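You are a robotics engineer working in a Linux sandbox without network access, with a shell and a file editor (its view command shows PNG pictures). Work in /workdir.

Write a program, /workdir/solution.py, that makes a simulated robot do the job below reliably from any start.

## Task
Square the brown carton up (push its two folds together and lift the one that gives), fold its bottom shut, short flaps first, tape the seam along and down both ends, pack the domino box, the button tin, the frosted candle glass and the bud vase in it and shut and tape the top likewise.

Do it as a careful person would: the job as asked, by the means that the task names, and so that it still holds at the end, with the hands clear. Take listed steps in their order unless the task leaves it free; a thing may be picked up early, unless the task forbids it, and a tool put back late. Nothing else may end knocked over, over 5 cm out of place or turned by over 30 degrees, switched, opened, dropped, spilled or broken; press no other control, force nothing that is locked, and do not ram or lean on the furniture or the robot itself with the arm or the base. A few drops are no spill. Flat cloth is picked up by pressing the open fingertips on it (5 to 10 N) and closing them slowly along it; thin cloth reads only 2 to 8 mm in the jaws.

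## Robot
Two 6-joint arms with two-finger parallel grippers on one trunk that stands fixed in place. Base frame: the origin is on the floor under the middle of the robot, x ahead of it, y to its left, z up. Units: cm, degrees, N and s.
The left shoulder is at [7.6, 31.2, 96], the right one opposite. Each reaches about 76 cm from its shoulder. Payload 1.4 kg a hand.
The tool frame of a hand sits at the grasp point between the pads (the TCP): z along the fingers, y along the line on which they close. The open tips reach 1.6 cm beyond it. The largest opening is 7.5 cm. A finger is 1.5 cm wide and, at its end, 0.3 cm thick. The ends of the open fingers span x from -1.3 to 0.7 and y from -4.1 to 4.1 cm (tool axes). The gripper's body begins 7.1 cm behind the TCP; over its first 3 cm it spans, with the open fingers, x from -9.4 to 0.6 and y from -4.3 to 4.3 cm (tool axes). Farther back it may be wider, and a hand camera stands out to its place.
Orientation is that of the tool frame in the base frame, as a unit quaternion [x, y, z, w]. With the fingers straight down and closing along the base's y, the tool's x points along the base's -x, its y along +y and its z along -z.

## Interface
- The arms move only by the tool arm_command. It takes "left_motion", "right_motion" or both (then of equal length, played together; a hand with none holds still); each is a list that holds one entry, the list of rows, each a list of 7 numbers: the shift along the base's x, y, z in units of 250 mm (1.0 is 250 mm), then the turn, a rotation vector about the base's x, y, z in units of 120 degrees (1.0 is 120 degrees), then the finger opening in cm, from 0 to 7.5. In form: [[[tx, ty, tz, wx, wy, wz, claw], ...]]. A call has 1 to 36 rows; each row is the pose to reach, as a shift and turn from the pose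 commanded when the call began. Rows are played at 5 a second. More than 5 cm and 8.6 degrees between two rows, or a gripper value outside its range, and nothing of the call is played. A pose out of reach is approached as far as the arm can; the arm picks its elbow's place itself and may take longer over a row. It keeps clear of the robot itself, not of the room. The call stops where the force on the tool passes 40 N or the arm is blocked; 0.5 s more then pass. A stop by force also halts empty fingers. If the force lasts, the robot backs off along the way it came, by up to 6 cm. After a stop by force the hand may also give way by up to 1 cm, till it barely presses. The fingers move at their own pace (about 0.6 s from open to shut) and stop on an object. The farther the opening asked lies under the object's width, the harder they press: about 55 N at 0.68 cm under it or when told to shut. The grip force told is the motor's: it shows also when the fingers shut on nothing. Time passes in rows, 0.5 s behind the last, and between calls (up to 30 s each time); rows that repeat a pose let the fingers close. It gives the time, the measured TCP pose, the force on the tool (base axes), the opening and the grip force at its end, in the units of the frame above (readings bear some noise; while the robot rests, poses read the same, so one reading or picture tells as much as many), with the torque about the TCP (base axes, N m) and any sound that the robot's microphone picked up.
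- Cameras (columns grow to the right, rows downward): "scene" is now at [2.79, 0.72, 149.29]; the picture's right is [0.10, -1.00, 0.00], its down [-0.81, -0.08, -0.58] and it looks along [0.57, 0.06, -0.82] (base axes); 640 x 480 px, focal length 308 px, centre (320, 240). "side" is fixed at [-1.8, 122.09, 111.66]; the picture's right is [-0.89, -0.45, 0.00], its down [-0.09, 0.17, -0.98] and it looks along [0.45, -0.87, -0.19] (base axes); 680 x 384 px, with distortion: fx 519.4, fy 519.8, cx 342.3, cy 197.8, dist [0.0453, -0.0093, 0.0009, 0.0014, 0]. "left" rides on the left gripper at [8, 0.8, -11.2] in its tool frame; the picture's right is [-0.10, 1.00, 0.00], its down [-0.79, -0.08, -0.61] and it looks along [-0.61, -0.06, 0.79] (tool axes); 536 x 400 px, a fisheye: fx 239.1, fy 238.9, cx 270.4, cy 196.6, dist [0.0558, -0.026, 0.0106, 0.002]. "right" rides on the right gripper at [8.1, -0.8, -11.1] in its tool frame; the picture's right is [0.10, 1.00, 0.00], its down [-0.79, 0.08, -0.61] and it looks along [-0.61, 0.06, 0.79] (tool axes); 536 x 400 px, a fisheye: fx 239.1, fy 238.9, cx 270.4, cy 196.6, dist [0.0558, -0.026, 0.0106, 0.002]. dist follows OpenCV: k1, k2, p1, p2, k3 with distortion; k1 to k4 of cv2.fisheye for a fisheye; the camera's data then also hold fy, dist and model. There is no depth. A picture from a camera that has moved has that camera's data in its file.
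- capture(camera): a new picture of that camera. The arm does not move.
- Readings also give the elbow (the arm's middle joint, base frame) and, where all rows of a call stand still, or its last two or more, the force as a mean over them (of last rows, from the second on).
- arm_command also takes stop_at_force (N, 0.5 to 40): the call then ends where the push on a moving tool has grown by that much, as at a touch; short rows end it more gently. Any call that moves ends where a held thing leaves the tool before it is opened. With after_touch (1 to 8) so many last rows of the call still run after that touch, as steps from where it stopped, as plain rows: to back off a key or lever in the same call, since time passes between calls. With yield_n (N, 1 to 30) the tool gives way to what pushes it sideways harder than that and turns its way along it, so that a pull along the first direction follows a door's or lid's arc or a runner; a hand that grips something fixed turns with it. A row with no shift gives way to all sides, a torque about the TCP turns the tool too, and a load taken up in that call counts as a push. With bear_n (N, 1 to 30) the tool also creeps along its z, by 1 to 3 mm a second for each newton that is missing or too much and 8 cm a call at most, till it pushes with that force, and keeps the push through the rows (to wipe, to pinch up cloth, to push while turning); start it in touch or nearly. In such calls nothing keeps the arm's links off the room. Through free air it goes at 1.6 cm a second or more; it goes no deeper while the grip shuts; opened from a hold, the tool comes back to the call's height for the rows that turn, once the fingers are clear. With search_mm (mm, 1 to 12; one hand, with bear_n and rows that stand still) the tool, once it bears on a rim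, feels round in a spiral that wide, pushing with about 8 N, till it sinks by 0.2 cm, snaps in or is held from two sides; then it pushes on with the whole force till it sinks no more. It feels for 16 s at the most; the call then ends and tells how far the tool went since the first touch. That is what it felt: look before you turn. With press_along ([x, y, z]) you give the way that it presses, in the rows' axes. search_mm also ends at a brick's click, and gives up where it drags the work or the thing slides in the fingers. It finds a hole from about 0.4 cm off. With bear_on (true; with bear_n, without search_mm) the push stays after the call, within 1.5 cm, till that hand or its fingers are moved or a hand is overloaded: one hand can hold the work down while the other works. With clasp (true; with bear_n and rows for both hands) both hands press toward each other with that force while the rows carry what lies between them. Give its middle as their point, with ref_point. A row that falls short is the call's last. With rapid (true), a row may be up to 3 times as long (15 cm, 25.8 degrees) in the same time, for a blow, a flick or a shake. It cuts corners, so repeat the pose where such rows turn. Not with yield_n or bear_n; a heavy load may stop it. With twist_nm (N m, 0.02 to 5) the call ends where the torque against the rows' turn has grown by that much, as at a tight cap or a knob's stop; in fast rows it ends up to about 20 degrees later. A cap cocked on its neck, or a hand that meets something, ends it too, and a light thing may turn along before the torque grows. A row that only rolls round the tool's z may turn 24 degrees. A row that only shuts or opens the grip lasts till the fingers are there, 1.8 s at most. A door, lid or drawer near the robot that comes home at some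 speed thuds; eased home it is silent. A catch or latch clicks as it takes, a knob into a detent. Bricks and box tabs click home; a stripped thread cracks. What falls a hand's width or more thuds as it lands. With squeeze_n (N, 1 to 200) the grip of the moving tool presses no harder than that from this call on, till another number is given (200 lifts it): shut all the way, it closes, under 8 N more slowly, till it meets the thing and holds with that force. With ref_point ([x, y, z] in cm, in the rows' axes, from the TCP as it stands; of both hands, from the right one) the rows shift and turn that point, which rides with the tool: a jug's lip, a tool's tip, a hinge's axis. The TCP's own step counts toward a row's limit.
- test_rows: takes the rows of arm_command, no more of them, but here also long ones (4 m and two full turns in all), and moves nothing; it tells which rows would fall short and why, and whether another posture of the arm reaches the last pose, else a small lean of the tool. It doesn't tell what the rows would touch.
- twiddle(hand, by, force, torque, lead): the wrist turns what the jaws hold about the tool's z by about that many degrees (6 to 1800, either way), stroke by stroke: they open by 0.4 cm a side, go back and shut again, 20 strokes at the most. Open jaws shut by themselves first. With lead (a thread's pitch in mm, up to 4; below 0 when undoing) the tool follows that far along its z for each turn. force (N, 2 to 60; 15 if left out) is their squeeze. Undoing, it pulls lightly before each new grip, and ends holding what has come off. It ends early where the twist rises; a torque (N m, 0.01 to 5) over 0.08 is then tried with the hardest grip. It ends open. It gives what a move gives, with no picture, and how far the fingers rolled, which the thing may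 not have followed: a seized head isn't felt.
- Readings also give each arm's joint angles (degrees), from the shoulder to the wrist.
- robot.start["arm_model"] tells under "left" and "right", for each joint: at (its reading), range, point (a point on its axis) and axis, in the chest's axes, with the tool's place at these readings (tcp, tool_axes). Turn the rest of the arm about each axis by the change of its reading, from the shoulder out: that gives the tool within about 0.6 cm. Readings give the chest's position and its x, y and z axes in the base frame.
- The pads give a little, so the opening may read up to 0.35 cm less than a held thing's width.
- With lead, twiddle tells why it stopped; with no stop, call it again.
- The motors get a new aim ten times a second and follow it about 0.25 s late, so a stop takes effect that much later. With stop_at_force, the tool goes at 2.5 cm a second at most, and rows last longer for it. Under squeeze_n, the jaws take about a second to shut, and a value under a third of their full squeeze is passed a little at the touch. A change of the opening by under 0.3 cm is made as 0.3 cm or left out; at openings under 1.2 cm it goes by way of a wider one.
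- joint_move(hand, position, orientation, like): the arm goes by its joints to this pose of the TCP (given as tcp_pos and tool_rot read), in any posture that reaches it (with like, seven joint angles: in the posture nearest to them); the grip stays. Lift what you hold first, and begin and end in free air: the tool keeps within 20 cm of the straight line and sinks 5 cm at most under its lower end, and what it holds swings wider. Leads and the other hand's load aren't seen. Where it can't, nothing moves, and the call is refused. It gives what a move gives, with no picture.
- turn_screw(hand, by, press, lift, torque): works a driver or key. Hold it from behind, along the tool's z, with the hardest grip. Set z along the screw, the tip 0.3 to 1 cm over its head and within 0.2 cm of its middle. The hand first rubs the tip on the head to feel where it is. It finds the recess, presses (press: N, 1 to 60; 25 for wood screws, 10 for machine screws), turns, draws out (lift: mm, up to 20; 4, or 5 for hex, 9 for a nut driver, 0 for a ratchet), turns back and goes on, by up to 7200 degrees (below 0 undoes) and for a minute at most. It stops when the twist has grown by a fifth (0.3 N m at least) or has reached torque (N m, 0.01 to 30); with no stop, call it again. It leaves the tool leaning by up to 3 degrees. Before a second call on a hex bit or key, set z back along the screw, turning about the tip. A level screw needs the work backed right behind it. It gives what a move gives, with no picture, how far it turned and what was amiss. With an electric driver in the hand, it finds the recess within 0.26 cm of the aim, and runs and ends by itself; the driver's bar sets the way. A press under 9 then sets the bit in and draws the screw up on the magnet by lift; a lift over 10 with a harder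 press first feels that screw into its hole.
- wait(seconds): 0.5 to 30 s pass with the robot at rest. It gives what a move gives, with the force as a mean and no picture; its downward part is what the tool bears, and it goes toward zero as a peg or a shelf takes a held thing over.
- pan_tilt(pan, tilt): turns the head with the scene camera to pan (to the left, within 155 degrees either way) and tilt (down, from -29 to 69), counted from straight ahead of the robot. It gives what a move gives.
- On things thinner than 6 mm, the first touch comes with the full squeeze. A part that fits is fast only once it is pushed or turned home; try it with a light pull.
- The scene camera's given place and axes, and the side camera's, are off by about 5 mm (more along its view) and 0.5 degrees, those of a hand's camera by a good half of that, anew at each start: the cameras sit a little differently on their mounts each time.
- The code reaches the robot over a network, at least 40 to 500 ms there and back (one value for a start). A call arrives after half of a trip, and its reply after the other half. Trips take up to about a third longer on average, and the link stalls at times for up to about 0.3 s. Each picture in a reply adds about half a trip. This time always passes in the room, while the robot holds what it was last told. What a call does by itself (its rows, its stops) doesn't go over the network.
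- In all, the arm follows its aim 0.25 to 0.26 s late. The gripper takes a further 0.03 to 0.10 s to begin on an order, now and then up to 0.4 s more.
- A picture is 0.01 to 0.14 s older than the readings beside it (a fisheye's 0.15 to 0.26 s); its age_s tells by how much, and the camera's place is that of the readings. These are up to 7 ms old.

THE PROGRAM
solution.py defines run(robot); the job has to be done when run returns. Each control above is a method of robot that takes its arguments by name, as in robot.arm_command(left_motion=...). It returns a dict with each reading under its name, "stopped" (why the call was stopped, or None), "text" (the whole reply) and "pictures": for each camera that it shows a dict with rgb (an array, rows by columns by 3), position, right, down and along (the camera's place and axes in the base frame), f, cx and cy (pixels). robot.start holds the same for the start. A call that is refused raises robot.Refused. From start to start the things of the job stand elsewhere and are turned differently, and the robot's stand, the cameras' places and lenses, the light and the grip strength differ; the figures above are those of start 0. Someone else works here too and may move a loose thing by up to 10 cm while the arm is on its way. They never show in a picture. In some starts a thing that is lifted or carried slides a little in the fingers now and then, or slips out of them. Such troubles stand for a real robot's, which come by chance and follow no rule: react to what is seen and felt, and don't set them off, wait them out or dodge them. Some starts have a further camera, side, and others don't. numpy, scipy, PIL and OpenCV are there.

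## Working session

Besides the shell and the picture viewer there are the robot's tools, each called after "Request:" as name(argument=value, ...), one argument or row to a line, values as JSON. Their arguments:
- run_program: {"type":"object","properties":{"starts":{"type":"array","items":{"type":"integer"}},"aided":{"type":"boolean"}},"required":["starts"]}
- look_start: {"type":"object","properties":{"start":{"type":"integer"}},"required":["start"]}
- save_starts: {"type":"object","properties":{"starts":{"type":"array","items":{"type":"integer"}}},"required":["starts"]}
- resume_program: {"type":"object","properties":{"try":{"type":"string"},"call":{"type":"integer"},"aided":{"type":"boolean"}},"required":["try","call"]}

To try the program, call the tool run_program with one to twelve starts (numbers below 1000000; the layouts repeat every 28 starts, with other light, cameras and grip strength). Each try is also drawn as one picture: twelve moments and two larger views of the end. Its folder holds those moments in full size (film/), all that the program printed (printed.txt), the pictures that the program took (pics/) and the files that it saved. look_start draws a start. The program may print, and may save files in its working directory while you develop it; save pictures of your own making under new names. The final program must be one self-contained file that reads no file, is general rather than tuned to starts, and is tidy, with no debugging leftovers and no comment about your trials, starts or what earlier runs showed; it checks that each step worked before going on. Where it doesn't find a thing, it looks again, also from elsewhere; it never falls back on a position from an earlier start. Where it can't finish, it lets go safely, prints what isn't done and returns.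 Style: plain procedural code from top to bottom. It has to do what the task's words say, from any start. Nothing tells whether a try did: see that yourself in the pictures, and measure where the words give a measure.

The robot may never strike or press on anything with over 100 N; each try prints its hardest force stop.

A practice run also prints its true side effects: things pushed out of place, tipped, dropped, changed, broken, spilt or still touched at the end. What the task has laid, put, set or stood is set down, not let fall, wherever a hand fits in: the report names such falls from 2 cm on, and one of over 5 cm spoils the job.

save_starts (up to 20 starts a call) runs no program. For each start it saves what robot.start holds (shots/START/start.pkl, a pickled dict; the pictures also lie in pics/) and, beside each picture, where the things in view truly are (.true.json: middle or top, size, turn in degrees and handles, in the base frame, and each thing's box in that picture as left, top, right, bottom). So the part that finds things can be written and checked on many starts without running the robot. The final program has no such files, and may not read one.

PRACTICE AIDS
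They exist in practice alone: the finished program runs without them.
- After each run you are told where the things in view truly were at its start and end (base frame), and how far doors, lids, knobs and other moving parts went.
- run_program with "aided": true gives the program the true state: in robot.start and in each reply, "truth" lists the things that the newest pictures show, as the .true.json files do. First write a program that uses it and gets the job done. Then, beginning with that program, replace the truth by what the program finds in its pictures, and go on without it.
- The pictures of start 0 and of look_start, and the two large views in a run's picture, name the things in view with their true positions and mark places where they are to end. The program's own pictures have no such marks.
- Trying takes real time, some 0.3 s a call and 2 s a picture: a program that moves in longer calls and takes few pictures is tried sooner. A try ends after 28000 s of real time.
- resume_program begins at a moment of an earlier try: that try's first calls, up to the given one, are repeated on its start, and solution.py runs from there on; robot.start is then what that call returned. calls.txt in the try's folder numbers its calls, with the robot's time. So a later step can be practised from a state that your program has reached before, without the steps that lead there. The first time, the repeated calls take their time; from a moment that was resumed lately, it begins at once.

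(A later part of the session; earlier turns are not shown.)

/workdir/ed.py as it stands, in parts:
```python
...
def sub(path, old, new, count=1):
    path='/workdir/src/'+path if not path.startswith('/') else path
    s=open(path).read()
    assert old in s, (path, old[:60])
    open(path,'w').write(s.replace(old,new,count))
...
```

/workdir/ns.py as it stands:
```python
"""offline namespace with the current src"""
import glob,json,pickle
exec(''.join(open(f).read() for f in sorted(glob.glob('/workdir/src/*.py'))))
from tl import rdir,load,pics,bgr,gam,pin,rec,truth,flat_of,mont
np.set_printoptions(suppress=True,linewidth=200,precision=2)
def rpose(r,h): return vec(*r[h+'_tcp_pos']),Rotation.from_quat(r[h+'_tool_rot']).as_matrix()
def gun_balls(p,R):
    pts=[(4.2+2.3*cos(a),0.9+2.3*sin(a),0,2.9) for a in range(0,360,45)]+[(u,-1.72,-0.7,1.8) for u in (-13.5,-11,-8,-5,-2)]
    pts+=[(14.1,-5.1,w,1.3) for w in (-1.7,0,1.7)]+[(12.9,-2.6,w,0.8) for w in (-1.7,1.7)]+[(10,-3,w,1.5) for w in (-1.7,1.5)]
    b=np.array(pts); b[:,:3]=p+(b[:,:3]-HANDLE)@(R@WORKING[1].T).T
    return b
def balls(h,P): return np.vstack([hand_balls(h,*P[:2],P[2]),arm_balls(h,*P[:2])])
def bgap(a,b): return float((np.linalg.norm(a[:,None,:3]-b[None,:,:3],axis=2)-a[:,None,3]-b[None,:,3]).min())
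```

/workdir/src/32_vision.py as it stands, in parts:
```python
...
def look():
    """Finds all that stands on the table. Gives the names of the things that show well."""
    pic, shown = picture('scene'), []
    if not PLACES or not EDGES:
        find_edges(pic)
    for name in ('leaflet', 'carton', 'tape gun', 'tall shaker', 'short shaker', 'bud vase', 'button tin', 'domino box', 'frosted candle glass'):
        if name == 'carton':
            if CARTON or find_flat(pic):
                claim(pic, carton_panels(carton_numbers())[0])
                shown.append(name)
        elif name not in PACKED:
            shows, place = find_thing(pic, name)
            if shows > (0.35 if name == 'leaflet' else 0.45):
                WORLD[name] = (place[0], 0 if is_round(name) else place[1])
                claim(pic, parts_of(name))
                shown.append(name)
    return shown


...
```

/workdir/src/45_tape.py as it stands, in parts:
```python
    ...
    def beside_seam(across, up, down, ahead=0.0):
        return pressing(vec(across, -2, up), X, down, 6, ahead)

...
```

```bash
cd /workdir && cat src/42_turn.py src/45_tape.py
```

```text
# ---------------------------------------------------------------- turning the carton over

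def on_corner(hand, at, Q, pitch, gap, push):
    """The pose with the outer pad on a long wall, so far from the point at; the other finger is before the end wall."""
    s = SIDE[hand]
    B = Q @ rot(Y, pitch) @ rot(Z, -42 * s)
    R = frame(B[:, 0], -B[:, 2])
    tip = at + s * gap * Q[:, 1]
    p = tip - 1.6 * B[:, 0] - 3.0 * s * B[:, 1]
    return (*loaded(hand, p, R, push * (0.1 * Z - s * Q[:, 1]), R.T @ (tip - p)), 6.0)


def steer(mid, A, to, B):
    """Takes the long walls of the folded carton between the hands' outer pads, and slides and turns it over the table."""
    def at(hand, f, up, gap, push):
        Q = turned(f * rotvec(B @ A.T)) @ A @ rot(Z, -90)
        return on_corner(hand, mid + f * (to - mid) + up * Z, Q, 70, gap, push)

    def go(*steps, **how):
        move(**{hand: [at(hand, *step) for step in steps] for hand in SIDE}, **how); body()
    move(**{hand: swing(hand, at(hand, 0, 15, 11, 0)) + [at(hand, 0, 7, 10.5, 0)] for hand in SIDE})
    go((0, 3.2, 10, 0), (0, 3.2, 7.9, 0), (0, 3.2, 7.9, 4), speed=5)
    go(*[(f, 3.2, 7.9, 4) for f in (0.25, 0.5, 0.75, 1, 1)], speed=6, turn=20)
    go((1, 3.2, 7.9, 0), (1, 3.6, 10, 0), (1, 15, 11, 0), speed=10)


def tip_over(mid, A, to):
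    """Lifts the near end of the bottom-up carton between both hands, and stands the carton on its far end."""
    Q = A @ rot(Z, -90)
    ahead = Q[:, 0]

    def go(*steps, **how):
        move(**{hand: [on_corner(hand, at, Q, *step) for at, *step in steps] for hand in SIDE}, **how)
    start, end = mid - 7.3 * ahead + 0.5 * Z, vec(*to[:2], TABLE + 18.7)
    move(**{hand: swing(hand, on_corner(hand, start - 3 * ahead + 12 * Z, Q, 45, 11, 0)) for hand in SIDE})
    go((start - 2.5 * ahead + 4 * Z, 25, 10, 0), speed=10)
    go((start - 2.3 * ahead + 0.5 * Z, 16, 9.7, 0), speed=6)
    go(*[(start + 0.5 * ahead, 14, gap, push) for gap, push in ((9, 0), (7.9, 0), (7.9, 4))], speed=4); body()
    for f, up in ((0.1, 4), (0.3, 7), (0.5, 8), (0.75, 6), (1, 2.5)):
        go((start + f * (end - start) + up * Z, 14 + 76 * f, 7.9, 4.5), speed=8, turn=25); body()
    go((end - 0.5 * Z, 90, 7.9, 4), speed=4); body()
    go((end, 90, 7.9, 0), (end + Z, 90, 10, 0), (end + 9 * Z, 70, 14, 0), speed=6); body()


def set_upright(root, A, to):
    """Pinches the upper short flap of the carton that stands on its end, and sets the carton on its bottom."""
    p, R = flap_grip(root, A, 8, 35)
    back = p - 7 * R[:, 2]
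    move(right=swing('right', (back + 6 * Z, R, 7.5)))
    move(right=[(back + 0.5 * Z, R, 7.5), (p + 0.5 * Z, R, 7.5)], speed=8); body()
    pinch('right', 30); body()
    B, half = rot(Z, -90), rot(Z, (bearing(A[:, 0]) - 90) / 2)
    end = vec(*to[:2], TABLE + 10.05) + 11.17 * B[:, 0]
    steps = ((root + 5 * Z, A, 20), ((root + end) / 2 + 10 * Z, half, 60), (end + 6 * Z, B, 95))
    for step in steps:
        move(right=(*flap_grip(*step, 35), 0), speed=8, turn=30); body()
    move(right=(*flap_grip(end - 0.4 * Z, B, 92, 35), 0), speed=4); body()
    grip('right', 4)
    move(right=shifted('right', 8 * Z), speed=10); body()


# ---------------------------------------------------------------- the tape gun

# Points in the gun's own axes: toward its nose, toward its roll, and up as it lies on the table.
HANDLE = vec(-5.3, -1.72, -0.7)
ROLLER = vec(14.1, -5.1, 0)
# The two holds on the gun: the point that is gripped, and the tool's axes.
CARRYING = (vec(-8.5, -1.72, -0.7), DOWN)
WORKING = (HANDLE, rot(Y, -10) @ DOWN @ rot(Z, 180))


def gun_grasp(place, point, axes):
    B = rot(Z, place[1])
    return vec(*place[0][:2], TABLE + 2.6) + B @ point, B @ axes


def gun_at(mid, A, spot, tilt, ahead=0.0, down=0.0, roller=ROLLER):
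    """The pose with the roller at a spot (across, along, up) of the carton, pushing along the seam and down."""
    nose, roll = A @ vec(0, -cos(tilt), -sin(tilt)), A @ vec(0, -sin(tilt), cos(tilt))
    B = np.column_stack([nose, roll, np.cross(nose, roll)])
    push = ahead * A[:, 1] - down * Z
    return (*loaded('right', mid + A @ spot + B @ (HANDLE - roller), B @ WORKING[1], push, WORKING[1].T @ (roller - HANDLE)), 0)


def on_gun(points):
    """Where the arm's readings put these points of the gun in the hand."""
    p, R = pose('right')
    return p + (points - HANDLE) @ WORKING[1] @ R.T


def roller_astray(pic, A):
    """How far from where the arm's readings put it a picture shows the band of yellow tape under the roller."""
    band = on_gun(ROLLER + rounded((0.3, -2.4), (0.3, 2.4), middle=(0.85, -0.7)))
    view = zoomed(pic, band, 5, 220)
    yellow = np.clip(-6 * view['tints'][..., 1] - 2, -1, 1)

    def worth(off):
        inside = paint(view, [band + A @ vec(*off, 0)]) > 0
        return yellow[inside].mean() - spill(yellow, inside) - 0.03 * np.abs(off).sum()
    starts = itertools.product((-2, 0, 2), range(-3, 4))
    off, shows = max((climb(worth, start, vec(0.8, 0.8)) for start in starts), key=lambda found: found[1])
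    print('roller', off, shows * 10)
    return vec(*off, 0) * (shows > 0.15)


def tape_missing(mid, A):
    """How many cm of the seam and of the near end show no tape."""
    pic = picture('scene')
    line = [(0, along, 5.6) for along in np.arange(-10.5, 10.6, 0.5)] + [(0, 11.4, up) for up in np.arange(2, 4.6, 0.5)]
    pixels = project(pic, mid + (np.array(line)[:, None] + np.arange(-1.0, 1.1, 0.5)[:, None] * X) @ A.T).astype(np.float32)
    tape = cv2.remap(likeness(pic['tints'], 'orange').astype(np.float32), pixels[..., 0], pixels[..., 1], cv2.INTER_LINEAR)
    print('tape', ''.join('%d' % np.clip(5 * (v + 1), 0, 9) for v in tape.mean(1)))
    return 0.5 * (tape.mean(1) < 0.3).sum()


def tape(mid, A, strokes):
    """Holds the flaps shut and runs the gun up the far end, along the seam and down the near end.

    The stroke is added to strokes once the far end is taped. Before each edge the push is taken off, or the soft
    arm would fling the roller over it."""
    roller = ROLLER.copy()  # where the roller truly is in the gun's axes, as far as that has been seen and felt
    trim = np.zeros(3)      # how much farther the arm has to be sent to get it to a spot
    sounds = []

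    def go(along, up, tilt, ahead=0.0, down=0.0, free=(0, 0)):
        spot, droop = vec(0, along, up), 3 * (roller - ROLLER)[1]
        sounds.append(move(right=gun_at(mid, A, spot + trim, tilt + droop, ahead, down, roller), speed=5, turn=20))
        at = A.T @ (on_gun(roller) - mid)
        trim[:] = np.clip(trim + np.clip(spot - at, -2, 2) * vec(0.4, *free), -2.5, 2.5)
        roll_log((along, up, tilt, ahead, down), at, trim, sounds[-1] + ' ' + str(roller - ROLLER))
        if abs(at[0]) > 3 or (down and at[2] < 4):
            raise Trouble('the roller has left the seam')
        return at

    def truly_off(by):
        roller[:] += WORKING[1] @ pose('right')[1].T @ A @ by

    def pressing(tip, out, down, width, ahead=0.0):
        return tips_at('left', mid + A @ tip, leaning(-A @ out, 47), width, ahead * A[:, 1] - down * Z)

    def astride_seam(along, up, down, width):
        return pressing(vec(0, along, up), rot(Z, -24) @ Y, down, width)

    def beside_seam(across, up, down, ahead=0.0):
        return pressing(vec(across, -2, up), X, down, 6, ahead)

    # Shut the flaps, and see where the carton and the roller have got to.
    move(right=swing('right', gun_at(mid, A, vec(0, -15, 14), 80)), left=swing('left', astride_seam(6, 16, 0, 7.5)), speed=12, turn=30)
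    move(left=[astride_seam(6, *step) for step in ((9.5, 0, 7.5), (7.5, 10, 7.5), (6, 16, 6), (6, 18, 5.5))], speed=6); angles()
    go(-10.5, 8.5, 80)
    go(-10.5, 8.0, 80)
    pic = picture('scene')
    _, shows, numbers = fit_carton(pic, vec(*carton_numbers()[:4], 90, 90, 90, 90))
    print('held', shows * 10, numbers, numbers[:3] - carton_numbers()[:3])
    if shows < 0.5 or numbers[4:6].min() < 75:
        raise Trouble('the flaps do not lie shut')
    expect(mid=numbers[:2], turn=numbers[2], flaps=[90, 90, 90, 90])
    mid, A = vec(*numbers[:2], mid[2]), rot(Z, numbers[2]); mark('aim')
    truly_off(roller_astray(pic, A) - (0.25, -0.5, 1.0)[len(strokes) % 3] * X)

    # The far end. Fresh tape is heard to rip off the roll; if it is not, the roller is too far to one side.
    go(-15, 7, 82)
    for dodge in (0, 1.1, -2.2):
        truly_off(dodge * X)
        go(-14.5, 0.4, 84)
        go(-14.5, -0.8, 84, free=(0, 0.6))
        sounds.clear()
        at, up = go(-12.6, -0.8, 84, 7), -0.8
        while at[2] < 3.5 and up < 8:
            up += 1.2 if at[2] < 1.5 else 0.7
            at = go(-12.6, up, 84, 7)
        if 'rip' in ''.join(sounds):
            break
        go(-13.5, up, 84)
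    else:
        raise Trouble('the tape does not stick to the far end')
    strokes.append(mid)
    at = go(-12.6, up, 83, 1.5)
    truly_off(np.clip(-12.3 - at[1], -1.5, 1) * Y)
    while at[2] < 5.8 and up < 12:
        up += 0.8
        at = go(-12.6, up, 83, 1.5)

    # The seam. Halfway, the left hand makes way for the gun.
    for _ in range(4):
        if go(-10.2, 6.9, 80, 0, 0.5, (0.5, 0))[1] > -10.6:
            break
    for along, tilt, down in ((-10.2, 77, 4), (-10.0, 75, 8), (-6.5, 73, 9), (-3, 72, 9)):
        at = go(along, 6.7, tilt, 0, down, (0.6, 0))
    truly_off(vec(-0.15, 0, 6.5 - at[2])); mark('half')
    move(left=[astride_seam(7, 6, 0, 5.5), astride_seam(8, 8.5, 0, 5.5)], speed=8); angles()
    move(left=[shifted('left', 12 * A[:, 0], 6), beside_seam(13, 10, 0)])
    move(left=[beside_seam(6, 8, 0), beside_seam(5.7, 6, 0), beside_seam(5.7, 6, 17)], speed=6); angles()
    for along, tilt, down in ((3, 55, 9), (7, 46, 9), (10.2, 41, 8)):
        truly_off((6.5 - go(along, 6.7, tilt, 0, down, (0.6, 0))[2]) * Z)

    # The near end, with the left hand back by the seam, and a tilt that brings the blade to the tape.
    move(left=[beside_seam(5.7, 6, 0), beside_seam(5.7, 8, 0), beside_seam(2, 8, 0), beside_seam(2, 6, 0), beside_seam(2, 6, 22),
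               beside_seam(2, 6, 22, 2.5)], speed=8); angles()
    go(11.0, 6.7, 40, 0, 3)
    for along, up in ((14.2, 6.9), (14.2, 3.8), (13.4, 3.4)):
        go(along, up, 38, free=(0.6, 0.6 * (up < 5)))
    for up, push in ((3.3, 3), (3.3, 7), (1.5, 7), (0.2, 7), (0.2, 7), (0.2, 7)):
        if go(12.6, up, 38 if up > 3 else 41, -push, 0, (0, 0.6))[2] < 0.7:
            break
    sounds.clear()
    for tilt in (46, 51, 55):
        if 'snap' not in ''.join(sounds):
            go(12.6, 0.3, tilt, -6)
    move(right=gun_at(mid, A, vec(0, 16, 2), 50, roller=roller), speed=5)
    move(right=[gun_at(mid, A, vec(0, 17, 13), 55), gun_at(mid, A, vec(-15, 9, 14), 48)], speed=12)
    move(left=[beside_seam(2, 6, 22), beside_seam(2, 6, 0), beside_seam(7, 14, 0)], speed=8); angles()
```

```bash
cd /workdir && cat src/50_things.py src/60_job.py
```

```text
# ---------------------------------------------------------------- the things to pack

def footprint(name):
    """Balls that cover a thing's foot."""
    (middle, axes, half) = block_of(name)
    return np.array([(*(middle + f * (half[0] - half[1] + 0.6) * axes[:, 0])[:2], TABLE, half[1]) for f in (-1, 0, 1)])


def grasp_pose(name, place, hold):
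    """The hand's pose for a hold (way round, lean, way beyond the middle, skew, slant) of a thing at a place."""
    (middle, turn), (way, lean, beyond, skew, slant) = place, hold
    along = rot(Z, turn + way) @ X
    p = vec(*middle[:2], TABLE + THINGS[name]['height'] + abs(slant) / 35) + beyond * along
    return p, rot(along, slant) @ leaning(rot(Z, skew) @ along, lean)


def around(name, later=False):
    """The blocks that stand around a thing: now, or later when its turn to be packed has come."""
    gone = ['carton', 'tape gun'] + list(THINGS)[:list(THINGS).index(name)] if later else []
    come = [(vec(*PLACES['packing'], TABLE), np.eye(3), vec(9, 12.5, 18)), block_of('tape gun', PLACES['gun ready'])] if later else []
    return [block_of(other) for other in WORLD if other not in gone + [name]] + come + [side_wall()]


def ease(hand, p, R, blocks, width=7.5):
    """How much room, in cm, a pose leaves to the joints' ends and to everything around."""
    joints = min(room(hand, p, R), room(hand, p + 5 * Z, R) + 4) / 4
    if joints < 0.5:
        return joints - 5
    fist = hand_balls(hand, p, R, width)
    balls = np.vstack([fist, arm_balls(hand, p, R)])
    gaps = [gap_to_block(balls, *block) for block in blocks]
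    return min(2.5, joints, *gaps, (balls[:, 2] - balls[:, 3]).min() - TABLE + 1, gap_to_trunk(fist))


def best_holds(hand, name, place, holds, blocks):
    """The holds that will do, each behind its worth and its hand, the best first."""
    rated = [(ease(hand, *grasp_pose(name, place, hold), blocks), hold) for hold in holds]
    return sorted(((gap - abs(hold[1] - 35) / 100 - abs(hold[2]) / 20 - abs(hold[3]) / 15 - abs(hold[4]) / 8, hand, hold)
                   for gap, hold in rated if gap > 1), reverse=True)


def packing_holds(name, later=False):
    thing = THINGS[name]
    turns = itertools.product(range(-90, 91, 10), [0]) if is_round(name) else itertools.product((0, 180), (0, -12, 12))
    holds = [(way, thing['lean'], thing['beyond'], skew, 0) for way, skew in turns]
    return sorted((found for hand in thing['hands'] for found in best_holds(hand, name, WORLD[name], holds, around(name, later))),
                  reverse=True)


def any_holds(hand, name, place, blocks):
    end = SIZE[name][0] / 2 - 2
    if is_round(name):
        holds = itertools.product(range(-90, 91, 15), (20, 35, 45, 52, 60), [0], [0], [0])
    else:
        holds = itertools.product((0, 180), (0, 15, 30, 42, 52), (0, -end, end), (0, -12, 12, -22, 22), (0, -14, 14))
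    return best_holds(hand, name, place, holds, blocks)


def free_spots(name, zones):
    """Spots on the table that are clear of the zones and of all else, with their distance from the nearest."""
    blocks = zones + around(name)
    spots = []
    for x, y in itertools.product(np.arange(28, 70, 3.0), np.arange(-56, 57, 3.0)):
        ball = vec(x, y, TABLE + 0.5, SIZE[name][0] / 2)[None]
        gap = min(*(gap_to_block(ball, *block) for block in blocks), inside_table(ball[0]) - ball[0, 3] - 2)
        if gap > 2 and min(np.hypot(x - 6, y - 30), np.hypot(x - 6, y + 30)) < 63:
            spots.append((min(gap, 6), vec(x, y)))
    return spots


def plan_shift(name, zones, handy_only):
    """A hand, a hold and a new place for a thing; if may be, one where it can be taken for packing."""
    thing, plans = THINGS[name], []
    spots, now, later = free_spots(name, zones), around(name), around(name, True)
    for hand in SIDE:
        holds, packer = any_holds(hand, name, WORLD[name], now), hand if hand in thing['hands'] else OTHER[hand]
        for (worth, _, hold), (gap, spot) in itertools.product(holds[:1] + holds[1:9:3], spots):
            outward = bearing(spot - vec(6, 30 * SIDE[packer]))
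            for swivel in (0, -25, 25):
                place = (spot, outward + swivel - hold[0])
                there = ease(hand, *grasp_pose(name, place, (*hold[:3], 0, 0)), now)
                if there > 1.2:
                    handy = ease(packer, *grasp_pose(name, place, (hold[0], thing['lean'], thing['beyond'], 0, 0)), later)
                    far = np.linalg.norm(spot - WORLD[name][0][:2])
                    use = min(handy, 2) if handy > 1.5 else -np.linalg.norm(spot - vec(6, 30 * SIDE[packer])) / 3
                    if handy > 1.5 or not handy_only:
                        plans.append((worth + there + use + gap / 3 - far / 40 - abs(swivel) / 100, hand, hold, place))
    return max(plans, key=lambda plan: plan[0])[1:] if plans else None


def shift(name, zones, handy_only=False):
    """Puts a thing where it is out of the zones and handy. Tells whether there was a way to take hold of it."""
    plan = plan_shift(name, zones, handy_only)
    print('plan', name, plan)
    if plan:
        hand, hold, place = plan
        take(hand, name, *grasp_pose(name, WORLD[name], hold))
        rise(hand, 0)
        set_down(hand, *grasp_pose(name, place, (*hold[:3], 0, 0)))
        WORLD[name] = (place[0], 0 if is_round(name) else place[1])
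        rest(hand)
    return bool(plan)


def plan_draw(name):
    """A hand, its axes and a way along which a flat thing can be drawn to where it can be gripped."""
    (middle, turn), blocks, plans = WORLD[name], around(name), []
    top = vec(*middle[:2], TABLE + SIZE[name][2])
    for heading in range(75, 286, 15):
        for far in range(2, 25, 2):
            way = far * rot(Z, heading) @ X
            if min(gap_to_block(footprint(name) + vec(*way, 0), *block) for block in blocks) < 0.9:
                break
            holds = [any_holds(hand, name, (top + way, turn), blocks)[:1] for hand in SIDE] if far % 4 == 0 else []
            plans += [(worth - far / 8, way) for found in holds for worth, *_ in found]
    for _, way in sorted(plans, key=lambda plan: -plan[0]):
        poses = []
        for hand, lean, roll in itertools.product(SIDE, (35, 45, 55), (-90, 0, 90)):
            R = leaning(unit(top - vec(6, 30 * SIDE[hand], top[2])), lean) @ rot(Z, roll)
            poses.append((min(ease(hand, top + f * way - 1.5 * R[:, 2], R, blocks, 0) for f in (0, 0.5, 1)) - lean / 200, hand, R))
        gap, hand, R = max(poses, key=lambda one: one[0])
        if gap > 1:
            return hand, R, way
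    return None


def draw_nearer(name):
    """Presses on a flat thing that cannot be gripped where it lies, and slides it over the table."""
    plan = None if is_round(name) else plan_draw(name)
    print('draw', name, plan)
    if plan:
        hand, R, way = plan
        top = vec(*WORLD[name][0][:2], TABLE + SIZE[name][2])

        def on(f, up, down=0.0):
            return tips_at(hand, top + f * way + up * Z, R, 0, down * (0.4 * unit(way) * (f > 0) - Z))
        move(**{hand: swing(hand, hover(hand, *on(0, 0))) + [on(0, 7), on(0, 2)]})
        move(**{hand: on(0, 0, 4)}, speed=3)
        move(**{hand: [on(0.1, 0, 4), on(1, 0, 4)]}, speed=5)
        move(**{hand: on(1, 1)}, speed=8)
        rise(hand, 0)
        rest(hand)
        WORLD[name] = (top + way, WORLD[name][1])
    return bool(plan)


def free_up(name, zones):
    """For a thing that no hand can grip: moves off its nearest neighbour, or else slides it to a better place."""
    middle = WORLD[name][0][:2]
    if any(any_holds(hand, name, WORLD[name], around(name)) for hand in SIDE):
        return False
    near = (vec(*middle, TABLE) - 3 * X, np.eye(3), vec(14, 14, 5))
    apart = sorted((np.linalg.norm(WORLD[other][0][:2] - middle), other) for other in THINGS if other in WORLD and other != name)
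    return any(shift(other, zones + [near]) for far, other in apart if far < 13) or draw_nearer(name)


def put_in(hand, name, mid, A):
    """Sets the thing in the hand down in the carton. The hand goes in and out through the middle of the opening."""
    thing = THINGS[name]
    across, along = thing['place']
    ahead, width = -SIDE[hand] * A[:, 1], opening(hand) + 0.9
    slant = rot(A[:, 1], -np.sign(across) * 12)
    R = slant @ leaning(ahead, thing['lean'])
    p = vec(*mid[:2], TABLE + 1.15 + thing['height']) + A @ vec(across - np.sign(across) * 0.3, along, 0) + thing['beyond'] * ahead
    entry = p + ahead * (3 + thing['lean'] / 15 - (p - mid) @ ahead) - 0.5 * across * A[:, 0]
    top = vec(*entry[:2], TABLE + 19.5 + thing['height'])
    move(**{hand: swing(hand, (top + 2 * Z, R, 0)) + [(top, R, 0)]}, speed=15)
    angles(); tell(name)
    move(**{hand: [(vec(*entry[:2], TABLE + 13 + thing['height']), R, 0), (entry + 6 * Z, R, 0), (p + 4 * Z, R, 0)]}, speed=8)
    angles(); tell(name)
    move(**{hand: (p - 0.7 * Z, R, 0)}, speed=4)
    angles(); tell(name)
    if pose(hand)[0][2] > p[2] + 2:
        raise Trouble(f'the {name} does not go down to the bottom of the carton')
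    del WORLD[name]
    PACKED.append(name)
    let_go(hand, width)
    move(**{hand: [(p + 3.5 * slant[:, 2], R, width), (entry + 7 * Z, R, width), (top, R, width)]}, speed=8)
    angles(); tell(name)


# ---------------------------------------------------------------- the job

def choose_places():
    """Places for the work on the carton: within both arms' reach, on the table, and clear of the shakers."""
    (ahead, beside), flat, nearest = WORLD['tall shaker'][0][:2], CARTON['mid'], EDGES['near']
    folding = vec(max(42.0, nearest + 9.5), min(-3.5, beside - 21))
    PLACES.update(flat=vec(np.clip(flat[0], max(43.5, nearest + 11.5), np.clip(nearest + 28, 45, 48)), beside - 34.5, TABLE),
                  folding=folding, packing=vec(max(43.0, folding[0]), folding[1]))
    for end, least, across in (('bottom', 46.0, min(0.0, beside - np.interp(ahead, (33, 39), (30.5, 20)))), ('top', nearest + 13, min(2.0, beside - 20))):
        PLACES[end] = (vec(max(least, 6 + np.sqrt(49 ** 2 - (across + 30) ** 2)), across), 76 + across)


def gun_ease(place, hold):
    return ease('right', *gun_grasp(place, *hold), [side_wall()])


def gun_place(turns, *holds):
    """A place for the gun, as far right as the wall and the wrist allow for these holds."""
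    ahead = max(32.0, EDGES['near'] + 12)
    for aside, turn in itertools.product(np.arange(13, 24, 0.5), turns):
        middle = vec(ahead, EDGES['right'] + aside, 0) - rot(Z, turn) @ HANDLE
        if min(gun_ease((middle, turn + off), hold) for hold in holds for off in (-6, 3)) > 1.2:
            return middle[:2], turn
    raise Trouble('there is no place for the tape gun')


def work_zones():
    """Blocks on the table that the carton and the hands are going to sweep."""
    start, turn, goal = vec(*CARTON['mid'][:2], TABLE), CARTON['turn'], PLACES['flat']
    zones = [(start + f * (goal - start), rot(Z, (1 - f) * turn), vec(12.6, 18.7, 5)) for f in np.arange(1, 7) / 6]
    return zones + [(goal + 3.5 * X, np.eye(3), vec(8, 29, 5)), (vec(45.5, PLACES['folding'][1] + 1, TABLE), np.eye(3), vec(13, 17.5, 5)),
                    block_of('tape gun', PLACES['gun ready'])]


# Each of the following steps looks first. It tells that its work is done, or else it does the next part of it.

def survey():
    rest('left', 'right')
    call('pan_tilt', pan=0, tilt=55)
    look_for('carton', 'tape gun', 'tall shaker')
    choose_places(); print(PLACES)
    calibrate()
    EDGES.clear()
    look_for('carton', 'tape gun', *THINGS)
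    PLACES.update({'gun aside': gun_place([5], CARRYING), 'gun ready': gun_place(range(10, 60, 2), CARRYING, WORKING)}); print(PLACES['gun aside'], PLACES['gun ready'])
    return True


def move_gun(place):
    """Lays the tape gun at one of its places. If it has come to lie a little askew there, the hand aims off the other way."""
    look_for('tape gun')
    middle, turn = found = WORLD['tape gun']
    to = PLACES.get(place, found)
    askew = wrap(turn - to[1])
    there = np.linalg.norm(middle[:2] - to[0][:2]) < 3 and abs(askew) < 15
    if there and (place != 'gun ready' or gun_ease(found, WORKING) > -0.5):
        return True
    take('right', 'tape gun', *gun_grasp(found, *CARRYING))
    PLACES.setdefault('gun home', found)
    move(right=shifted('right', 4 * Z), speed=6)
    lower('right', *gun_grasp((to[0], to[1] - np.clip(askew, -10, 10) * there), *CARRYING))
    WORLD['tape gun'] = to
    rest('right')


def make_room():
    """Takes the things out of the way, as far as that can be done."""
    see_carton()
    look()
    zones = work_zones()
    in_the_way = [name for name in THINGS if min(gap_to_block(footprint(name), *zone) for zone in zones) < 1]
    return not (any(shift(name, zones) for name in in_the_way) or any(free_up(name, zones) for name in in_the_way))


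def place_flat():
    mid, _ = see_carton()
    off, turn = PLACES['flat'][:2] - mid[:2], wrap(CARTON['turn'])
    if -2.5 < off[0] < 1.5 and abs(off[1]) < 1.5 and abs(turn) < 6:
        return True
    part = min(1.0, 38 / max(abs(turn), 1))
    to = vec(*(mid[:2] + part * off), TABLE)
    expect(mid=to, turn=turn * (1 - part))
    drag(vec(*mid[:2], TABLE), to, -part * turn)
    rest('left', 'right')


def prepare(name):
    """While the carton is still flat: puts a thing where it can be taken for packing, as far as that can be done."""
    look_for(name)
    return packing_holds(name, later=True) or not (shift(name, work_zones(), handy_only=True) or free_up(name, work_zones()))


def open_carton(widths):
    """Squares the flat carton up, stands it bottom up, and folds the first short flap, which keeps it square."""
    mid, A = see_carton()
    shear, goal = CARTON['shear'], vec(*PLACES['folding'], TABLE + 12.6)
    across = 7.67 * rot(Z, shear) @ X
    if CARTON['stance'] is STANDING:
        if abs(shear) < 15 and CARTON['flaps'][2] > 55:
            return True
        take_far_flap(mid + A @ across + 5.1 * Z, A, goal + across + 5.1 * Z)
    elif shear > -70 and np.abs(mid - PLACES['flat'])[:2].max() < 7 and abs(wrap(CARTON['turn'])) < 20:
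        expect(stance=STANDING, mid=goal, turn=0.0)
        stand_up(mid + A @ (LYING @ across - 5.1 * X), A, goal + across + 5.1 * Z)
    else:
        if place_flat():
            expect(mid=mid + 2 * A[:, 1], shear=-55.0)
            square_up(vec(*mid[:2], TABLE), A, next(widths))
            rest('left', 'right')
        return False
    expect(mid=goal, turn=0.0, shear=-5.0)
    if shear < -20:
        bend_walls(goal, shear); mark('bent')
    expect(shear=-2.0, flaps=[0, 0, 75, 0])
    fold_first(goal, CARTON['flaps'][2])
    rest('left', 'right')


def in_place(mid, A, place, turn, slack, bring=turn_carton):
    """Tells whether the standing carton is at a place; if not, it is brought there."""
    if np.linalg.norm(mid[:2] - place) < slack and abs(wrap(CARTON['turn'] - turn)) < 3 * slack:
        return True
    expect(mid=place, turn=turn)
    bring(mid, A, vec(*place, mid[2]), rot(Z, turn))
    rest('left', 'right')
    return False


def shut_short_flaps():
    """Folds the short flaps in. At the top, things are under the left one, so a long flap has to keep it down."""
    mid, A = see_carton()
    (far, near, left, right), top = CARTON['flaps'], CARTON['shut']
    if min(left, right) > 70:
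        return True
    if not in_place(mid, A, PLACES['packing' if top else 'folding'], 0.0, 4.5):
        return False
    if left < 25:
        expect(flaps=[far, near, 50, right])
        fold('left', mid, A, Y)
    elif right < 25:
        expect(flaps=[far, near, left, 50])
        fold('right', mid, A, -Y, 30)
    elif right < 70 or not top:
        expect(flaps=[far, near, 55 if top else 90, 90])
        crease_down(mid, A, left=97 if top else 165, right=165)
    else:
        expect(flaps=[28, near, 86, 86])
        catch_short(mid, A)
    rest('left', 'right')


def shut_long_flaps(folded):
    mid, A = see_carton()
    flaps, top = list(CARTON['flaps']), CARTON['shut']
    sides = [side for side in ((0, 1) if top else (1, 0)) if side not in folded or flaps[side] < 35]
    if not sides:
        return True
    if not folded and not in_place(mid, A, *PLACES['top' if top else 'bottom'], 2.5):
        return False
    flaps[sides[0]] = 48
    expect(flaps=flaps)
    fold(('left', 'right')[sides[0]], mid, A, (X, -X)[sides[0]])
    folded.append(sides[0])
    rest('left', 'right')


def seal(strokes):
    """Tapes the flaps shut. While the tape leaves a gap, one more stroke is made a little to the side."""
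    mid, A = see_carton()
    if strokes and min(CARTON['flaps'][:2]) > 70 and tape_missing(mid, A) < 1:
        return True
    if len(strokes) < 5 and in_place(mid, A, *PLACES['top' if CARTON['shut'] else 'bottom'], 5, steer) and move_gun('gun ready'):
        take('right', 'tape gun', *gun_grasp(WORLD['tape gun'], *WORKING))
        move(right=shifted('right', 4 * Z), speed=6)
        move(right=shifted('right', 18 * Z), speed=12)
        tape(*see_carton(), strokes)
        set_down('right', *TAKEN['right'])
        rest('left', 'right')


def turn_over():
    mid, A = see_carton()
    if CARTON['stance'] is ON_END:
        expect(stance=STANDING, mid=PLACES['packing'], turn=0.0)
        set_upright(mid + 11.17 * Z - 4.7 * A[:, 0], A, PLACES['packing'])
    elif CARTON['shut']:
        return in_place(mid, A, PLACES['packing'], 0.0, 3.5)
    elif in_place(mid, A, vec(48.5, PLACES['folding'][1] + 1), 88.0, 2.5, steer):
        expect(stance=ON_END, shut=True, mid=PLACES['folding'] + vec(2, 2.5), turn=CARTON['turn'] - 90, flaps=[0, 0, 0, 0])
        tip_over(mid, A, PLACES['folding'] + vec(2, 2.5))
    rest('left', 'right')


def pack(name):
    mid, A = see_carton()
    if name in PACKED or not in_place(mid, A, PLACES['packing'], 0.0, 4.5):
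        return name in PACKED
    look_for(name)
    holds = packing_holds(name)
    print('pack hold', holds[:1])
    if holds:
        _, hand, hold = holds[0]
        take(hand, name, *grasp_pose(name, WORLD[name], hold))
        rise(hand, 0)
        put_in(hand, name, mid, A)
        rest(hand)
    elif not (shift(name, []) or free_up(name, [])):
        raise Trouble(f'there is no way to take hold of the {name}')


def insist(tries, step, *arguments):
    """Repeats a step till it finds its work done, and tells whether it did. After a mishap the hands let go first."""
    mishap = False
    for number in range(tries + 1):
        try:
            if mishap:
                withdraw()
            mishap = False
            if number < tries and step(*arguments):
                return True
        except Trouble as trouble:
            print('Trouble:', trouble)
            mishap = True
    return False


def run(robot):
    dev_begin(robot)
    widths = itertools.cycle(((0.4, 1.3), (0.4, 1.05), (0.4, 1.55), (0.0, 1.3), (0.7, 1.3)))
    work = [('finding the things', 3, survey),
            ('laying the tape gun aside', 6, move_gun, 'gun aside'),
            ('making room', 12, make_room),
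            ('sliding the flat carton into place', 8, place_flat),
            *[(f'laying the {name} ready', 6, prepare, name) for name in THINGS],
            ('making room', 6, make_room),
            ('squaring the carton up', 14, open_carton, widths),
            ('folding the short bottom flaps', 8, shut_short_flaps),
            ('folding the long bottom flaps', 8, shut_long_flaps, []),
            ('taping the bottom', 11, seal, []),
            ('turning the carton over', 11, turn_over),
            *[(f'packing the {name}', 9, pack, name) for name in THINGS],
            ('folding the short top flaps', 10, shut_short_flaps),
            ('folding the long top flaps', 8, shut_long_flaps, []),
            ('taping the top', 11, seal, [])]
    while work and insist(*work[0][1:]):
        del work[0]
    undone = [task[0] for task in work]
    if not insist(6, move_gun, 'gun home'):
        undone.append('putting the tape gun back')
    print('Not done: ' + ', '.join(undone) if undone else 'The carton is packed and taped shut.')
```

```bash
cd /workdir && cat build.py && ls dev && cat dev/main.py && cat dev/hooks.py && cat ed.py && cat seeall.py
```

```text
"""build.py main.py [run call]: solution.py = src + hooks + dev overrides + main; build.py final: src alone."""
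import sys, glob, pickle, base64, os
src = ''.join(open(f).read() for f in sorted(glob.glob('/workdir/src/*.py')))
if sys.argv[1] != 'final':
    res = None
    if len(sys.argv) > 2:
        d = '/workdir/runs/' + sys.argv[2]
        d = d if os.path.isdir(d) else sorted(glob.glob(d + '*'))[0]
        f = open(d + '/rec.pkl', 'rb'); hit = None
        while True:
            try: e = pickle.load(f)
            except EOFError: break
            if e['n'] == int(sys.argv[3]): hit = e
        assert hit, 'no such call'
        res = base64.b64encode(pickle.dumps({k: hit[k] for k in ('n', 'aim', 'truth', 'state') if k in hit})).decode()
    src += open('/workdir/dev/hooks.py').read() + '\nRESUME = %r\n' % res + ''.join(open(f).read() for f in os.environ.get('EXTRA', '').split()) + open(sys.argv[1]).read()
open('/workdir/solution.py', 'w').write(src)
compile(src, 'solution.py', 'exec')
cam.py
e1.py
e10.py
e11.py
e12.py
e13.py
e14.py
e15.py
e16.py
e2.py
e3.py
e4.py
e5.py
e6.py
e7.py
e8.py
e9.py
ends.py
gun0.py
hooks.py
hooks_old.py
kin.py
main.py
map1.py
map2.py
map3.py
mot.py
q1.py
q2.py
sq.py
st1.py
st2.py
st3.py
st4.py


run = guarded(run)


# ================================================================ development hooks (not in the final program)
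import json, pickle, traceback
np.set_printoptions(suppress=True, linewidth=250, precision=1)
DEV = {'n': 0, 'truth': {}, 'fresh': {}}
_log = open('log.txt', 'w')
_print = print


def print(*a):
    _log.write(' '.join(('%.1f' % x) if isinstance(x, (float, np.floating)) else str(x) for x in a) + '\n')
    _log.flush()


def _note(r):
    if r.get('truth') is not None:
        DEV['fresh'] = {t['name']: t for t in r['truth']}
        DEV['truth'].update(DEV['fresh'])


_STATE = ('AIM', 'SENT', 'HEADING', 'LAG', 'WORLD', 'LOAD', 'EDGES', 'CARTON', 'PLACES', 'PACKED', 'GREEN', 'OFFSET', 'SIZE', 'TRIED', 'TAKEN', 'GUESSES', 'STEP')
STEP = {'done': 0, 'at': 0}
_call = call


def _keep():
    with open('rec.pkl', 'ab') as f:
        pickle.dump({'n': DEV['n'], 'aim': AIM, 'r': {k: v for k, v in LINK['reply'].items() if k != 'pictures'}, 'truth': DEV['truth'], 'fresh': list(DEV['fresh']),
                     'state': {k: globals()[k] for k in _STATE if k in globals()}}, f)


def call(name, **kw):
    r = _call(name, **kw)
    DEV['n'] += 1
    _note(r)
    if name == 'arm_command':
        s = '#%d t=%.0f' % (DEV['n'], r['time'])
        for h in SIDE:
            if h + '_motion' in kw:
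                p, R = pose(h)
                s += ' | %s %s e%s r%s F%s g%.2f' % (h[0].upper(), p, p - AIM[h][0], rotvec(R @ AIM[h][1].T).round(0), felt(h).round(0), opening(h))
        extra = [l[:150] for l in r['text'].split('\n') if not l.startswith(('left_', 'right_', 'time', 'chest', 'head', 'left joints', 'right joints', 'stop'))]
        print(s, (r['stopped'] or '')[:90], extra or '')
    else:
        print('#%d %s %s' % (DEV['n'], name, kw.get('camera', '')))
        _keep()
    return r


_move = move


def move(*a, **kw):
    try:
        return _move(*a, **kw)
    finally:
        _keep()


def mark(tag):
    print('MARK', tag, DEV['n'], 't=%.0f' % LINK['reply']['time'])
    _keep()


def angles(tag=''):
    T = DEV['fresh']
    if not T:
        return
    f = lambda n: '%.0f' % T['brown carton ' + n]['now'] if 'brown carton ' + n in T else '-'
    w = [('%.1f' % (T[n]['now'] if 'back' not in n else 180 - T[n]['now'])) for n in T if 'wall' in n][:1]
    b = true_box() if 'brown carton' in T and 'brown carton back wall' in T else None
    if not w:
        return
    print('   ', tag, 'wall', *w, 'bot', *[f(s + ' bottom flap') for s in ('front', 'back', 'left', 'right')], *(['top'] + [f(s + ' top flap') for s in ('front', 'back', 'left', 'right')] if CARTON.get('shut') else []),
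          *([b[0], b[1]] if b else []))


def true_box(near=0):
    T = DEV['truth']
    if 'brown carton back wall' not in T or 'brown carton' not in T:
        return None
    a, b = vec(*T['brown carton']['centre']), vec(*T['brown carton back wall']['centre'])
    return (a + b) / 2, near + wrap(bearing(b - a) - near, 180)


def tell(*names):
    for n, t in sorted(DEV['truth'].items()):
        if any(k in n + '$' for k in names):
            print('   ', n, *[('%s=%s' % (k[0], t[k])) for k in ('centre', 'yaw', 'tilt', 'now') if k in t])


def snap(camera):
    return call('capture', camera=camera)['pictures'][camera]


def dev_begin(robot):
    begin(robot)
    _note(robot.start)
    if RESUME:
        import base64
        e = pickle.loads(base64.b64decode(RESUME))
        DEV['n'] = e['n']
        DEV['truth'] = {**e['truth'], **DEV['truth']}
        if 'state' in e:
            for k, v in e['state'].items():
                if k in ('PACKED', 'OFFSET', 'GUESSES'):
                    globals()[k][:] = v
                elif k in globals():
                    globals()[k].update(v)
        STEP['at'] = 0
        for c in [CARTON] + GUESSES:
            if c:
                c['stance'] = next(s for s in (LYING, STANDING, ON_END) if np.allclose(s, c['stance']))
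        for h in SIDE:
            LOAD[h] = LOAD[h] if LOAD[h][0] else EMPTY


def wall(n):
    return vec(*DEV['truth']['brown carton' + n]['centre'])


def body():
    T = DEV['truth']
    if not all('brown carton' + n in T for n in ('', ' back wall', ' left wall', ' right wall')):
        return
    m = (wall('') + wall(' back wall')) / 2
    y = unit(wall(' back wall') - wall(''))
    fresh = [n for n in ('left', 'right') if 'brown carton %s wall' % n in DEV['fresh']]
    x = unit(m - wall(' left wall')) if 'right' not in fresh else unit(wall(' right wall') - m)
    print('    body', m, 'long', x.round(2).tolist(), 'across', y.round(2).tolist())


def roll_log(step, at, trim, words):
    print('ROLL', np.round(step, 1), '->', at, 'trim', trim, [words] if words else '')


_look = look


def look():
    shown = _look()
    T, out = DEV['fresh'], []
    for n in list(THINGS) + ['tall shaker', 'short shaker', 'tape gun']:
        t = T.get(n) or T.get('red ' + n)
        if n not in PACKED:
            e = '?' if not t or n not in WORLD else '%s%s' % ((WORLD[n][0][:2] - vec(*t['centre'][:2])).round(1).tolist(), '' if is_round(n) else ' %.0f' % wrap(WORLD[n][1] - t['yaw'], 360 if 'gun' in n else 180))
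            out.append('%s%s %s' % (n.split()[0 if 'shaker' in n else -1], '' if n in shown else ' UNSEEN', e))
    print('    look', '; '.join(out))
    return shown


_see_carton = see_carton
_fit_carton = fit_carton


def fit_carton(*a, **k):
    r = _fit_carton(*a, **k)
    DEV.setdefault('fits', []).append(r)
    return r


def see_carton():
    DEV['fits'] = []
    try:
        return _see_carton()
    finally:
        b = carton_error()
        print('    see', *['%.0f/%.2f' % f[:2] for f in DEV['fits'][:3]], '(%d)' % len(DEV['fits']), vec(*CARTON['mid']), 'turn', CARTON['turn'], 'shear', CARTON['shear'], 'flaps', np.round(CARTON['flaps']).tolist(),
              *(['ERR', *b] if b else []))
        if b:
            angles()


def carton_error():
    P = np.array([t['centre'] for n, t in DEV['fresh'].items() if 'carton' in n and 'inside' not in n])
    if len(P) < 3:
        return None
    M = carton_panels(carton_numbers())[0].mean(1)
    Q = M[np.linalg.norm(P[:, None] - M, axis=2).argmin(1)]
    p, q = (P - P.mean(0))[:, :2], (Q - Q.mean(0))[:, :2]
    return (Q - P).mean(0), np.degrees(np.arctan2((p[:, 0] * q[:, 1] - p[:, 1] * q[:, 0]).sum(), (p * q).sum())), 'max', np.linalg.norm(Q - P, axis=1).max()


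_insist = insist


def insist(tries, step, *a):
    STEP['at'] += 1
    if STEP['at'] <= STEP['done']:
        return True
    if STEP['at'] > DEV.get('last', 99):
        raise SystemError('stop')
    def logged(*a):
        mark('%d %s %s' % (STEP['at'], step.__name__, a[0] if a and isinstance(a[0], str) else ''))
        try:
            return step(*a)
        except Trouble as t:
            _print('%s t=%.0f: %s' % (step.__name__, LINK['reply']['time'], str(t)[:70]))
            print('IN', ' '.join('%s:%d' % (f.name, f.lineno) for f in traceback.extract_tb(t.__traceback__)[1:-2]))
            raise
    ok = _insist(tries, logged, *a)
    if ok:
        STEP['done'] = STEP['at']
    else:
        _print('GAVE UP', step.__name__)
    return ok


def guarded(job):
    def run(robot):
        try:
            job(robot)
        except Exception:
            print(traceback.format_exc())
            _print(traceback.format_exc().split('\n')[-2][-150:])
        finally:
            print('END', DEV['n'], 't=%.0f' % LINK['reply']['time'])
    return run
import re
def sub(path, old, new, count=1):
    path='/workdir/src/'+path if not path.startswith('/') else path
    s=open(path).read()
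    assert old in s, (path, old[:60])
    open(path,'w').write(s.replace(old,new,count))
def subfn(path, name, new):
    path='/workdir/src/'+path if not path.startswith('/') else path
    s=open(path).read()
    m=re.search(r'^def %s\(.*?(?=^def |^# -----|^[A-Z_]+ = |\Z)'%name, s, re.S|re.M)
    assert m, name
    last=m.end()==len(s)
    s=s[:m.start()]+(new.strip('\n')+'\n\n\n' if new else '')+s[m.end():]
    open(path,'w').write(s.rstrip('\n')+'\n')
import sys
from ev import *
import ns,os
# scores of look() on the first pictures of runs, and on the start pictures
_ft=ns.find_thing; S={}
def ft(pic,name):
    r=_ft(pic,name); S[name]=r; return r
ns.find_thing=ft; ns.print=lambda *a:None
def one(raw,T,tag):
    for d in (WORLD,EDGES,CARTON,PLACES,GREEN): d.clear()
    PACKED.clear(); OFFSET[:]=0; S.clear()
    ns.picture=lambda c: read_picture('scene',raw)
    ns.look(); o=[]
    for n,(s,pl) in S.items():
        t=T.get(n) or T.get('red '+n)
        if t and n!='leaflet':
            e=np.linalg.norm(pl[0][:2]-vec(*t['centre'][:2])) if pl else 99
            if s<0.6 or e>1.6: o.append('%s %.2f e%.1f'%(n[:8],s,e))
    print(tag,*o,sep=' | ')
for run in sys.argv[1:]:
    n,f,e=caps(run)[0]; one(load(f),e['truth'],run)
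```

```bash
cd /workdir
python - <<'E'
from ed import *
sub('32_vision.py', "if shows > (0.35 if name == 'leaflet' else 0.45):", "if shows > (0.33 if name in ('leaflet', 'domino box') else 0.45):")
sub('45_tape.py', "beside_seam(2, 6, 0), beside_seam(7, 14, 0)]", "beside_seam(2, 6, 0), beside_seam(9, 15, 0)]")
E
./py dryjob.py 7 14 8 10 2>&1 | tail -20; python build.py dev/main.py
```

```text
7 (15, -10) ok 16s se:domi se:fros drag draw:butt se:bud  se:butt | arms/fold_first@1000 0.8, carton/take@769 -0.6, carton/shift@748 -0.1
14 (10, 0) ok 5s se:butt se:bud  se:fros drag drag drag | tall shak/square_up@866 1.3, arms/fold_first@1000 1.3
8 (15, -5) ok 15s se:fros drag se:bud  draw:butt se:butt | arms/fold_first@1000 1.2
10 (15, -5) ok 13s se:fros drag se:domi se:bud  draw:butt se:butt | arms/fold_first@1000 1.2
```

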